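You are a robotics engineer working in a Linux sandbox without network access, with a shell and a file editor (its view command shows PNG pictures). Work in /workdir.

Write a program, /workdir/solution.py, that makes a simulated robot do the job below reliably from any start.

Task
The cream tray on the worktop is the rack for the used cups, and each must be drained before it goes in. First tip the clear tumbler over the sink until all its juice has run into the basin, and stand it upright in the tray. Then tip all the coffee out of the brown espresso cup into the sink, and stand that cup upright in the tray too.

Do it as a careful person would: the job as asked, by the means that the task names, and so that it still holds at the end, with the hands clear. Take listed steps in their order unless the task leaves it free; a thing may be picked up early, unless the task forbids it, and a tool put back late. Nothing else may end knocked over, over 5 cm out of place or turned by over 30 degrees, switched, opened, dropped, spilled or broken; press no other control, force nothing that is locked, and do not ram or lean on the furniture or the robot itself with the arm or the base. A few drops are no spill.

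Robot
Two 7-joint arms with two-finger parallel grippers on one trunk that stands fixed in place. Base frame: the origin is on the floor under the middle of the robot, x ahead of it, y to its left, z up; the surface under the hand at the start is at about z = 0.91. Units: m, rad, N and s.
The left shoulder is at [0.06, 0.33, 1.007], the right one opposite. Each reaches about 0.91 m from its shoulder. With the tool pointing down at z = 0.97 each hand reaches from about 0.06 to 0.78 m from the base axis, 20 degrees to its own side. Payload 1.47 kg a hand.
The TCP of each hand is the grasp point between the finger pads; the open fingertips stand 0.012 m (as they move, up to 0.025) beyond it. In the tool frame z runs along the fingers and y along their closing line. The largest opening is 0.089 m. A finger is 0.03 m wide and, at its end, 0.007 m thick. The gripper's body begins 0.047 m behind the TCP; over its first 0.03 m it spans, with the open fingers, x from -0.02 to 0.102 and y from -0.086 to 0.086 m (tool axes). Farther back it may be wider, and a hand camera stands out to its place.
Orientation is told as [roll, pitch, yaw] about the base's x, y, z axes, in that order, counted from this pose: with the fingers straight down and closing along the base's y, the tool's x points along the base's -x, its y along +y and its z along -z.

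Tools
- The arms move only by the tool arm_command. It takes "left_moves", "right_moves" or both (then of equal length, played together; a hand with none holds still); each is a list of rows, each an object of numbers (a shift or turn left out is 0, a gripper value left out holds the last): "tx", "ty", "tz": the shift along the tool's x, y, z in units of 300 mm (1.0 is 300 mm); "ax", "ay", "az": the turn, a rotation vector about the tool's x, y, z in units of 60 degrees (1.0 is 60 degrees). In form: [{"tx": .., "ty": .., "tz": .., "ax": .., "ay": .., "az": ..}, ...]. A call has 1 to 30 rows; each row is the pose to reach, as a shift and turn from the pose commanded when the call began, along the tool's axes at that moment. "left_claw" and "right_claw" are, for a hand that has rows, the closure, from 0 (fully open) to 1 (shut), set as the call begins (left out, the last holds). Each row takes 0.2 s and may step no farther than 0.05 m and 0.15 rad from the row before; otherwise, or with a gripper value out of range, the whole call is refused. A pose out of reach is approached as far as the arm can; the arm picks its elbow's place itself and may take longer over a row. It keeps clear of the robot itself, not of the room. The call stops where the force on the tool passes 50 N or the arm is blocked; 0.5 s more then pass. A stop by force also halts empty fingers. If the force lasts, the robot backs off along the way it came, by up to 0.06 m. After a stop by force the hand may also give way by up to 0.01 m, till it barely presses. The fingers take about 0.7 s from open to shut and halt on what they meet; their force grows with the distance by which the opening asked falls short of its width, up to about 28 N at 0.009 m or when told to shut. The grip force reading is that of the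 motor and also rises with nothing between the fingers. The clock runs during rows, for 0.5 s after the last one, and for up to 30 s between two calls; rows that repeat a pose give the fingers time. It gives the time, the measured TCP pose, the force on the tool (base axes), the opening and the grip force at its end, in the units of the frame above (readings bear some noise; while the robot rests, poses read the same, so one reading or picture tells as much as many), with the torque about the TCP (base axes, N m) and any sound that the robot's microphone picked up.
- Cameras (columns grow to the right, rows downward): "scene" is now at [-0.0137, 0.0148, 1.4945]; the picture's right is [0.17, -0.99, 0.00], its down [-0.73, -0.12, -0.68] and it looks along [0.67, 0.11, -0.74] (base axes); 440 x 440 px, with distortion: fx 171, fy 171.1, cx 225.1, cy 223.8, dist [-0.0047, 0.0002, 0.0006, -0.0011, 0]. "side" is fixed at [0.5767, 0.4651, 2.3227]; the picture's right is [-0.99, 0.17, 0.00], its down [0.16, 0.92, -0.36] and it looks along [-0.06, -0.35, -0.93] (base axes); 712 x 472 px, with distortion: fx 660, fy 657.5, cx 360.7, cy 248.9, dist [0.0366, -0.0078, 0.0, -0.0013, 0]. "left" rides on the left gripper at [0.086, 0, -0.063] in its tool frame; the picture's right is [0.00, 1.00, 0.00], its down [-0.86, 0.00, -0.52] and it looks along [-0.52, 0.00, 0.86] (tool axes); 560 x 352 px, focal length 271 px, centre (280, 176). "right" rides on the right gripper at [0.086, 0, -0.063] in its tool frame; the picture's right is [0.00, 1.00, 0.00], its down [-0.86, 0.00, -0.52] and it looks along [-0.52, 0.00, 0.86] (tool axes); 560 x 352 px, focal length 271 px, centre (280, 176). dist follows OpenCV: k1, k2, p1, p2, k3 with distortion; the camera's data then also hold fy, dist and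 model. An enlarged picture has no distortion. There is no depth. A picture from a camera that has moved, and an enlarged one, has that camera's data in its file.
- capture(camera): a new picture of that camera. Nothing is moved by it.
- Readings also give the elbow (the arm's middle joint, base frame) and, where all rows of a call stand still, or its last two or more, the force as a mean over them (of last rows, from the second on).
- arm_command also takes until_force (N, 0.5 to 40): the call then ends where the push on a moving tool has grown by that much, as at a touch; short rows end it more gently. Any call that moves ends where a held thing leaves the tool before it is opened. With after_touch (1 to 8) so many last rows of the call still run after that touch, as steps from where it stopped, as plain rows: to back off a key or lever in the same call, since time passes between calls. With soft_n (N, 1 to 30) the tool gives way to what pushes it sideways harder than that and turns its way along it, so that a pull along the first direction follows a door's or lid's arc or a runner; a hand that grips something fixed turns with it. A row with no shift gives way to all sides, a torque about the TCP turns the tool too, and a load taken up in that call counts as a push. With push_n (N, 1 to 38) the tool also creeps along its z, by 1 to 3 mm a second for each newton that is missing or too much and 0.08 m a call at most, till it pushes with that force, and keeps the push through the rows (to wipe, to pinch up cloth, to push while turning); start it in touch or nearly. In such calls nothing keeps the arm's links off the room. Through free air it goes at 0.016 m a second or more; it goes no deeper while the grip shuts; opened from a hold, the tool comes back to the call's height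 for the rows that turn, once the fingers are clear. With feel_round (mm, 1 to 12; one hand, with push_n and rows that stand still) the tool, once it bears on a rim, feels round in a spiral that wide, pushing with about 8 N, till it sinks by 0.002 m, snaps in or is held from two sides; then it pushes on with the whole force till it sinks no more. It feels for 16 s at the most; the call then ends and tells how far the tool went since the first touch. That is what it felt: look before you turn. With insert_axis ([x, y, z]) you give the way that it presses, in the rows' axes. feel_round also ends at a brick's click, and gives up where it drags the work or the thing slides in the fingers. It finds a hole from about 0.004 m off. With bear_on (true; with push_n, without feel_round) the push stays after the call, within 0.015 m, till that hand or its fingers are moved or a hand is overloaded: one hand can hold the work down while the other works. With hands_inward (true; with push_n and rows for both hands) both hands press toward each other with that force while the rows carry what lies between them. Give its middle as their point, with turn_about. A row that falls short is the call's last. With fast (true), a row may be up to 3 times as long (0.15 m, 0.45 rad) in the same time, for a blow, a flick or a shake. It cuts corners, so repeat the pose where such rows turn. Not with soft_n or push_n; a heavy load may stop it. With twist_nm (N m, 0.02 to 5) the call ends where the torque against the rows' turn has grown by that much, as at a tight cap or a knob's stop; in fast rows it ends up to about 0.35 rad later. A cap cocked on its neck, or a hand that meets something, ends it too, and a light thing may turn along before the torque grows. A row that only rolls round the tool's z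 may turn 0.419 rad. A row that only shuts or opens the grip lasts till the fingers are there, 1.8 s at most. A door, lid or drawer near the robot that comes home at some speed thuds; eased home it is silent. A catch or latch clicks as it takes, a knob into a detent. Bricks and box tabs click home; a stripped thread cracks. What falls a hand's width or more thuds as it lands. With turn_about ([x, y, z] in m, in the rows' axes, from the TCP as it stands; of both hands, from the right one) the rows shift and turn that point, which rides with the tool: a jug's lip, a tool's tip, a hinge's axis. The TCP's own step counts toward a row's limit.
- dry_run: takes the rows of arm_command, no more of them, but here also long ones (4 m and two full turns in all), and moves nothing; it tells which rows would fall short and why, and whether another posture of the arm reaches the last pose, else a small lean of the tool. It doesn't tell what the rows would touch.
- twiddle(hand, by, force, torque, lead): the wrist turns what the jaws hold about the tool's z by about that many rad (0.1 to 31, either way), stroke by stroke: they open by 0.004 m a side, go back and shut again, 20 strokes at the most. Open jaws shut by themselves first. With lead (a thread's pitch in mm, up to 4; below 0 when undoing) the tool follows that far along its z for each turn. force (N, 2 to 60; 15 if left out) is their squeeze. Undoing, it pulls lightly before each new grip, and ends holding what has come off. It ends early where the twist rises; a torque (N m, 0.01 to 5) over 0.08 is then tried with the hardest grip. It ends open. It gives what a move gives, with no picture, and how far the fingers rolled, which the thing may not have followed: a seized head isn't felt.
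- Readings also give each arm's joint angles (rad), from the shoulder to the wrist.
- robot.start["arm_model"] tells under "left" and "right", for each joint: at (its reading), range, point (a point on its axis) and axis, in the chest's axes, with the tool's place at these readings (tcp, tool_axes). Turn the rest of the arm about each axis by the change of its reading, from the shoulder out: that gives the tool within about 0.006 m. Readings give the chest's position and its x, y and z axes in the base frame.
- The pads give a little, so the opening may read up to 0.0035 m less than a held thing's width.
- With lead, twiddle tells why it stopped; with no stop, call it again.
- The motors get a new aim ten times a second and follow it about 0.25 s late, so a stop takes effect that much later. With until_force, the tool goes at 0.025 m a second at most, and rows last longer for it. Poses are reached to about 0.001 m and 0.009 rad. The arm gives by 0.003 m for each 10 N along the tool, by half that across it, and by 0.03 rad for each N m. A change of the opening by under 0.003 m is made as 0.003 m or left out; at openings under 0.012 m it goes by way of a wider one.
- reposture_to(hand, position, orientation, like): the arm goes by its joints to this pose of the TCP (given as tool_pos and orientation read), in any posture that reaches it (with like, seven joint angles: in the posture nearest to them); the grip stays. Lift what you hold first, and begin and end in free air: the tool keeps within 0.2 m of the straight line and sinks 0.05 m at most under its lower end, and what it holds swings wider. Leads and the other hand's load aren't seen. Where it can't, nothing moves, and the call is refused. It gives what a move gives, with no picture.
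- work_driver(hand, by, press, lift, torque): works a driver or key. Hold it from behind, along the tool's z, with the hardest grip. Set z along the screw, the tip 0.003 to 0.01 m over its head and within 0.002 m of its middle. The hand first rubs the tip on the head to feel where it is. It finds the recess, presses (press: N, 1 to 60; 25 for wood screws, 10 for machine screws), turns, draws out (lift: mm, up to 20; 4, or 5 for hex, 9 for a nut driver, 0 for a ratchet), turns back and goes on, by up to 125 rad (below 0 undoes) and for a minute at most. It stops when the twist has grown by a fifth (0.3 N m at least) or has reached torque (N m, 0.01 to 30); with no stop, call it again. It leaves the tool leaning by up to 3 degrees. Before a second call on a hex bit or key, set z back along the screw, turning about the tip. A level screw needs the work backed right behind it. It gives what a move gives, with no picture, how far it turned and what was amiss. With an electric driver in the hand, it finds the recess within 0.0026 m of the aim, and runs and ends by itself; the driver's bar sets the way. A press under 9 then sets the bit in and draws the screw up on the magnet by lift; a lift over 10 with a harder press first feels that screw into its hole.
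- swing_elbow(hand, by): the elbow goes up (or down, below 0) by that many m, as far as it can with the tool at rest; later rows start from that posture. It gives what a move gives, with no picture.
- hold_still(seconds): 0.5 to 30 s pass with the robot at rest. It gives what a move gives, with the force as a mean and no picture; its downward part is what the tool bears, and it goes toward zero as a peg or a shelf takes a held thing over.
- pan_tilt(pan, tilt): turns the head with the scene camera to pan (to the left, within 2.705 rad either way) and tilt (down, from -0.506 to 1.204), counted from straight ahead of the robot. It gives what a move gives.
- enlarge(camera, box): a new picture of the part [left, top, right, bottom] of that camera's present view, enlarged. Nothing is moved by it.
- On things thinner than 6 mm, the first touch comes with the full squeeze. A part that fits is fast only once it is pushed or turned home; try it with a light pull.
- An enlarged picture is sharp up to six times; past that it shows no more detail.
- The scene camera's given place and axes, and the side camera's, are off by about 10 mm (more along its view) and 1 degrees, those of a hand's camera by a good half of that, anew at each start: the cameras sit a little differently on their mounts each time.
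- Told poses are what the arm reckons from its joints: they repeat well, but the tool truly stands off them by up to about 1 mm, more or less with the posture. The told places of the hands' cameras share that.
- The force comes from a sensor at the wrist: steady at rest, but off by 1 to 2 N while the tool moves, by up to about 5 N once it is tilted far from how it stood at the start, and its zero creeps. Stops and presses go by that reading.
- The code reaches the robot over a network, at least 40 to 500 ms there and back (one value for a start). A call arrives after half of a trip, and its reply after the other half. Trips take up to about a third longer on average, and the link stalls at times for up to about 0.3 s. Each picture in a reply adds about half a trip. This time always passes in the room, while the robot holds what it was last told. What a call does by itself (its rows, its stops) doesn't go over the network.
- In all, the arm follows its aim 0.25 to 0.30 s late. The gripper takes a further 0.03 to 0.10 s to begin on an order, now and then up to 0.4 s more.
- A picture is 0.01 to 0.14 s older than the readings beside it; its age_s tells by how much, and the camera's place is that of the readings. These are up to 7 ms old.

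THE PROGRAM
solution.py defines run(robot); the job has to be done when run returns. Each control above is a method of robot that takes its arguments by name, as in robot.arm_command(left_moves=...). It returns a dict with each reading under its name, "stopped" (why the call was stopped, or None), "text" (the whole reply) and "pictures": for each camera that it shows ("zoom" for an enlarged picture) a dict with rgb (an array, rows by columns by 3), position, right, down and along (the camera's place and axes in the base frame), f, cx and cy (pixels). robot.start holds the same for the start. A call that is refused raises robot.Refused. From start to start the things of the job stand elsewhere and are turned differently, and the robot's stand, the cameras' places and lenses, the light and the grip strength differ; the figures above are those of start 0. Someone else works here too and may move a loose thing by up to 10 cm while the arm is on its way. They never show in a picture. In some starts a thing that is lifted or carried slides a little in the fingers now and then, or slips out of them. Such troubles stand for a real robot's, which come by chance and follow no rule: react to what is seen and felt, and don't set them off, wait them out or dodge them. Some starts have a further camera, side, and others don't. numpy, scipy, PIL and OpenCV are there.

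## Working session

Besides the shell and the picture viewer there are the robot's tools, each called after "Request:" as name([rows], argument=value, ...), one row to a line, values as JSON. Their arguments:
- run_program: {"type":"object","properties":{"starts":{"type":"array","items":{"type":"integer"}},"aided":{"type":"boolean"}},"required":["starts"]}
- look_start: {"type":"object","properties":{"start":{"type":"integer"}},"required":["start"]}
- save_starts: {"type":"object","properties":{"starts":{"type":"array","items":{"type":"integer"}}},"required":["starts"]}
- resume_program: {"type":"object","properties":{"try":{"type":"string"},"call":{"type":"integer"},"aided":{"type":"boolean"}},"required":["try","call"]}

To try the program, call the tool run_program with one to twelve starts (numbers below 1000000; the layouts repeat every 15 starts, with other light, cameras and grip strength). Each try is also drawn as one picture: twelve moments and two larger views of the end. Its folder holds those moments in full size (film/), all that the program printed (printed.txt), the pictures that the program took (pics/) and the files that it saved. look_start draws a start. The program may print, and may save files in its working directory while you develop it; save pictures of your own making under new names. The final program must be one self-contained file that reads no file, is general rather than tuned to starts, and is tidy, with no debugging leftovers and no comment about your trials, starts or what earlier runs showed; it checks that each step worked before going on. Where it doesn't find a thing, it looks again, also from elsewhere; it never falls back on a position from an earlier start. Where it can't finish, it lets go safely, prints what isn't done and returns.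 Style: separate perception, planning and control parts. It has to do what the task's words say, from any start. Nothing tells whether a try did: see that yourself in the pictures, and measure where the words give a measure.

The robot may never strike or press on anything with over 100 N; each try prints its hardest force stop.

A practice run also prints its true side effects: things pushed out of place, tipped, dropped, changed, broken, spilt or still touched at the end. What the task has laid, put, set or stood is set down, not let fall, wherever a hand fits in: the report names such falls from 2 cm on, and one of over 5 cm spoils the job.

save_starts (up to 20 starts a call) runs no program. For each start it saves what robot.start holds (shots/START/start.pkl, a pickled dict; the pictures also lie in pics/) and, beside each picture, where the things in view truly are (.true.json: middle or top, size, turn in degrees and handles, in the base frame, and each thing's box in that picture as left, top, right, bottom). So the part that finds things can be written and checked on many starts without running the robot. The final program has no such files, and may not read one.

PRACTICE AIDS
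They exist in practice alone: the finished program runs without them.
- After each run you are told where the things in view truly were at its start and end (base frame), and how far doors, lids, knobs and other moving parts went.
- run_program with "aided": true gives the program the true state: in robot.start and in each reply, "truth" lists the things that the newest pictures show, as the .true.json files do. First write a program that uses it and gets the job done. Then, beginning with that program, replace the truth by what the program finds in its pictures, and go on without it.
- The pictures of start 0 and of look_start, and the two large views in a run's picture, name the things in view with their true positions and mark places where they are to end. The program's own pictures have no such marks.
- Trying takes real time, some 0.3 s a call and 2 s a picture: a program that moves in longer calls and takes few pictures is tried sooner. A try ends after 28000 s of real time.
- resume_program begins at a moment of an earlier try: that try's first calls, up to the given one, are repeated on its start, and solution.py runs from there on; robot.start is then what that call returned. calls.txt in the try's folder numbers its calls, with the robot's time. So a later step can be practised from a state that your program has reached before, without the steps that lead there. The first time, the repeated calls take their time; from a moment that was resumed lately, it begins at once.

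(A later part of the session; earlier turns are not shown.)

View /workdir/view/sheet.png

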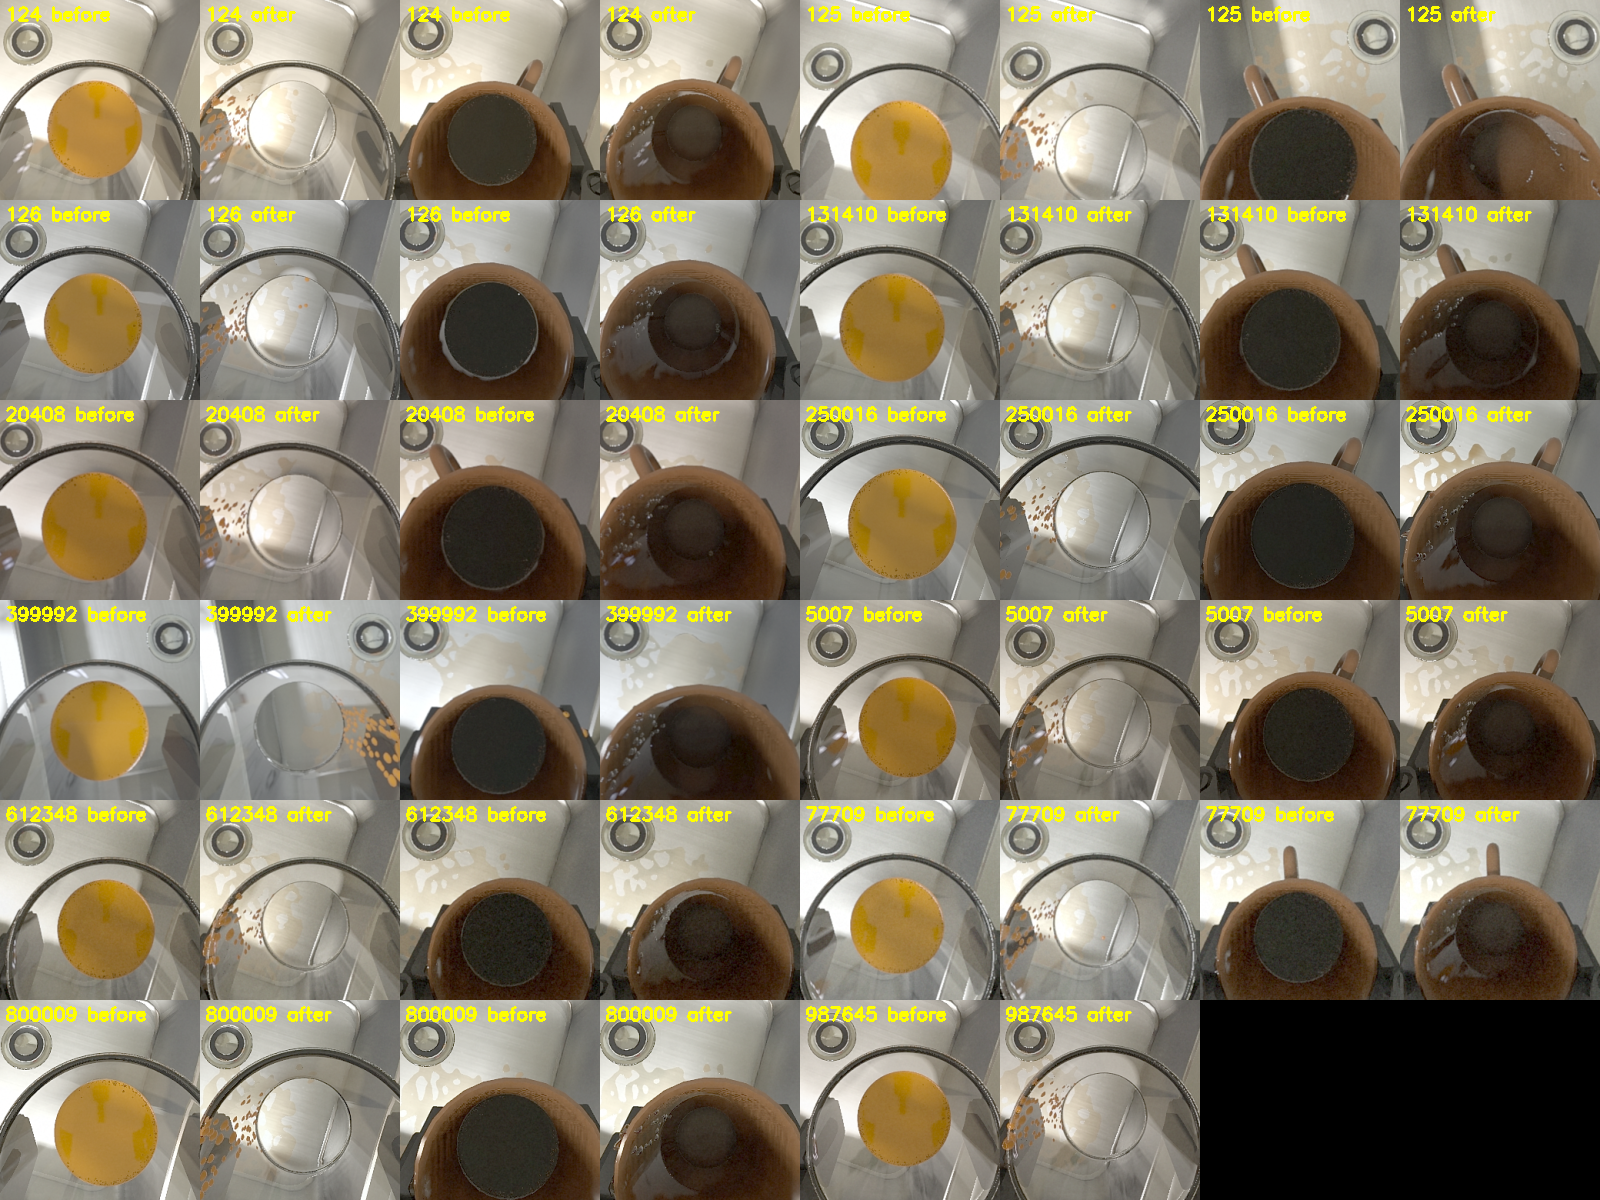

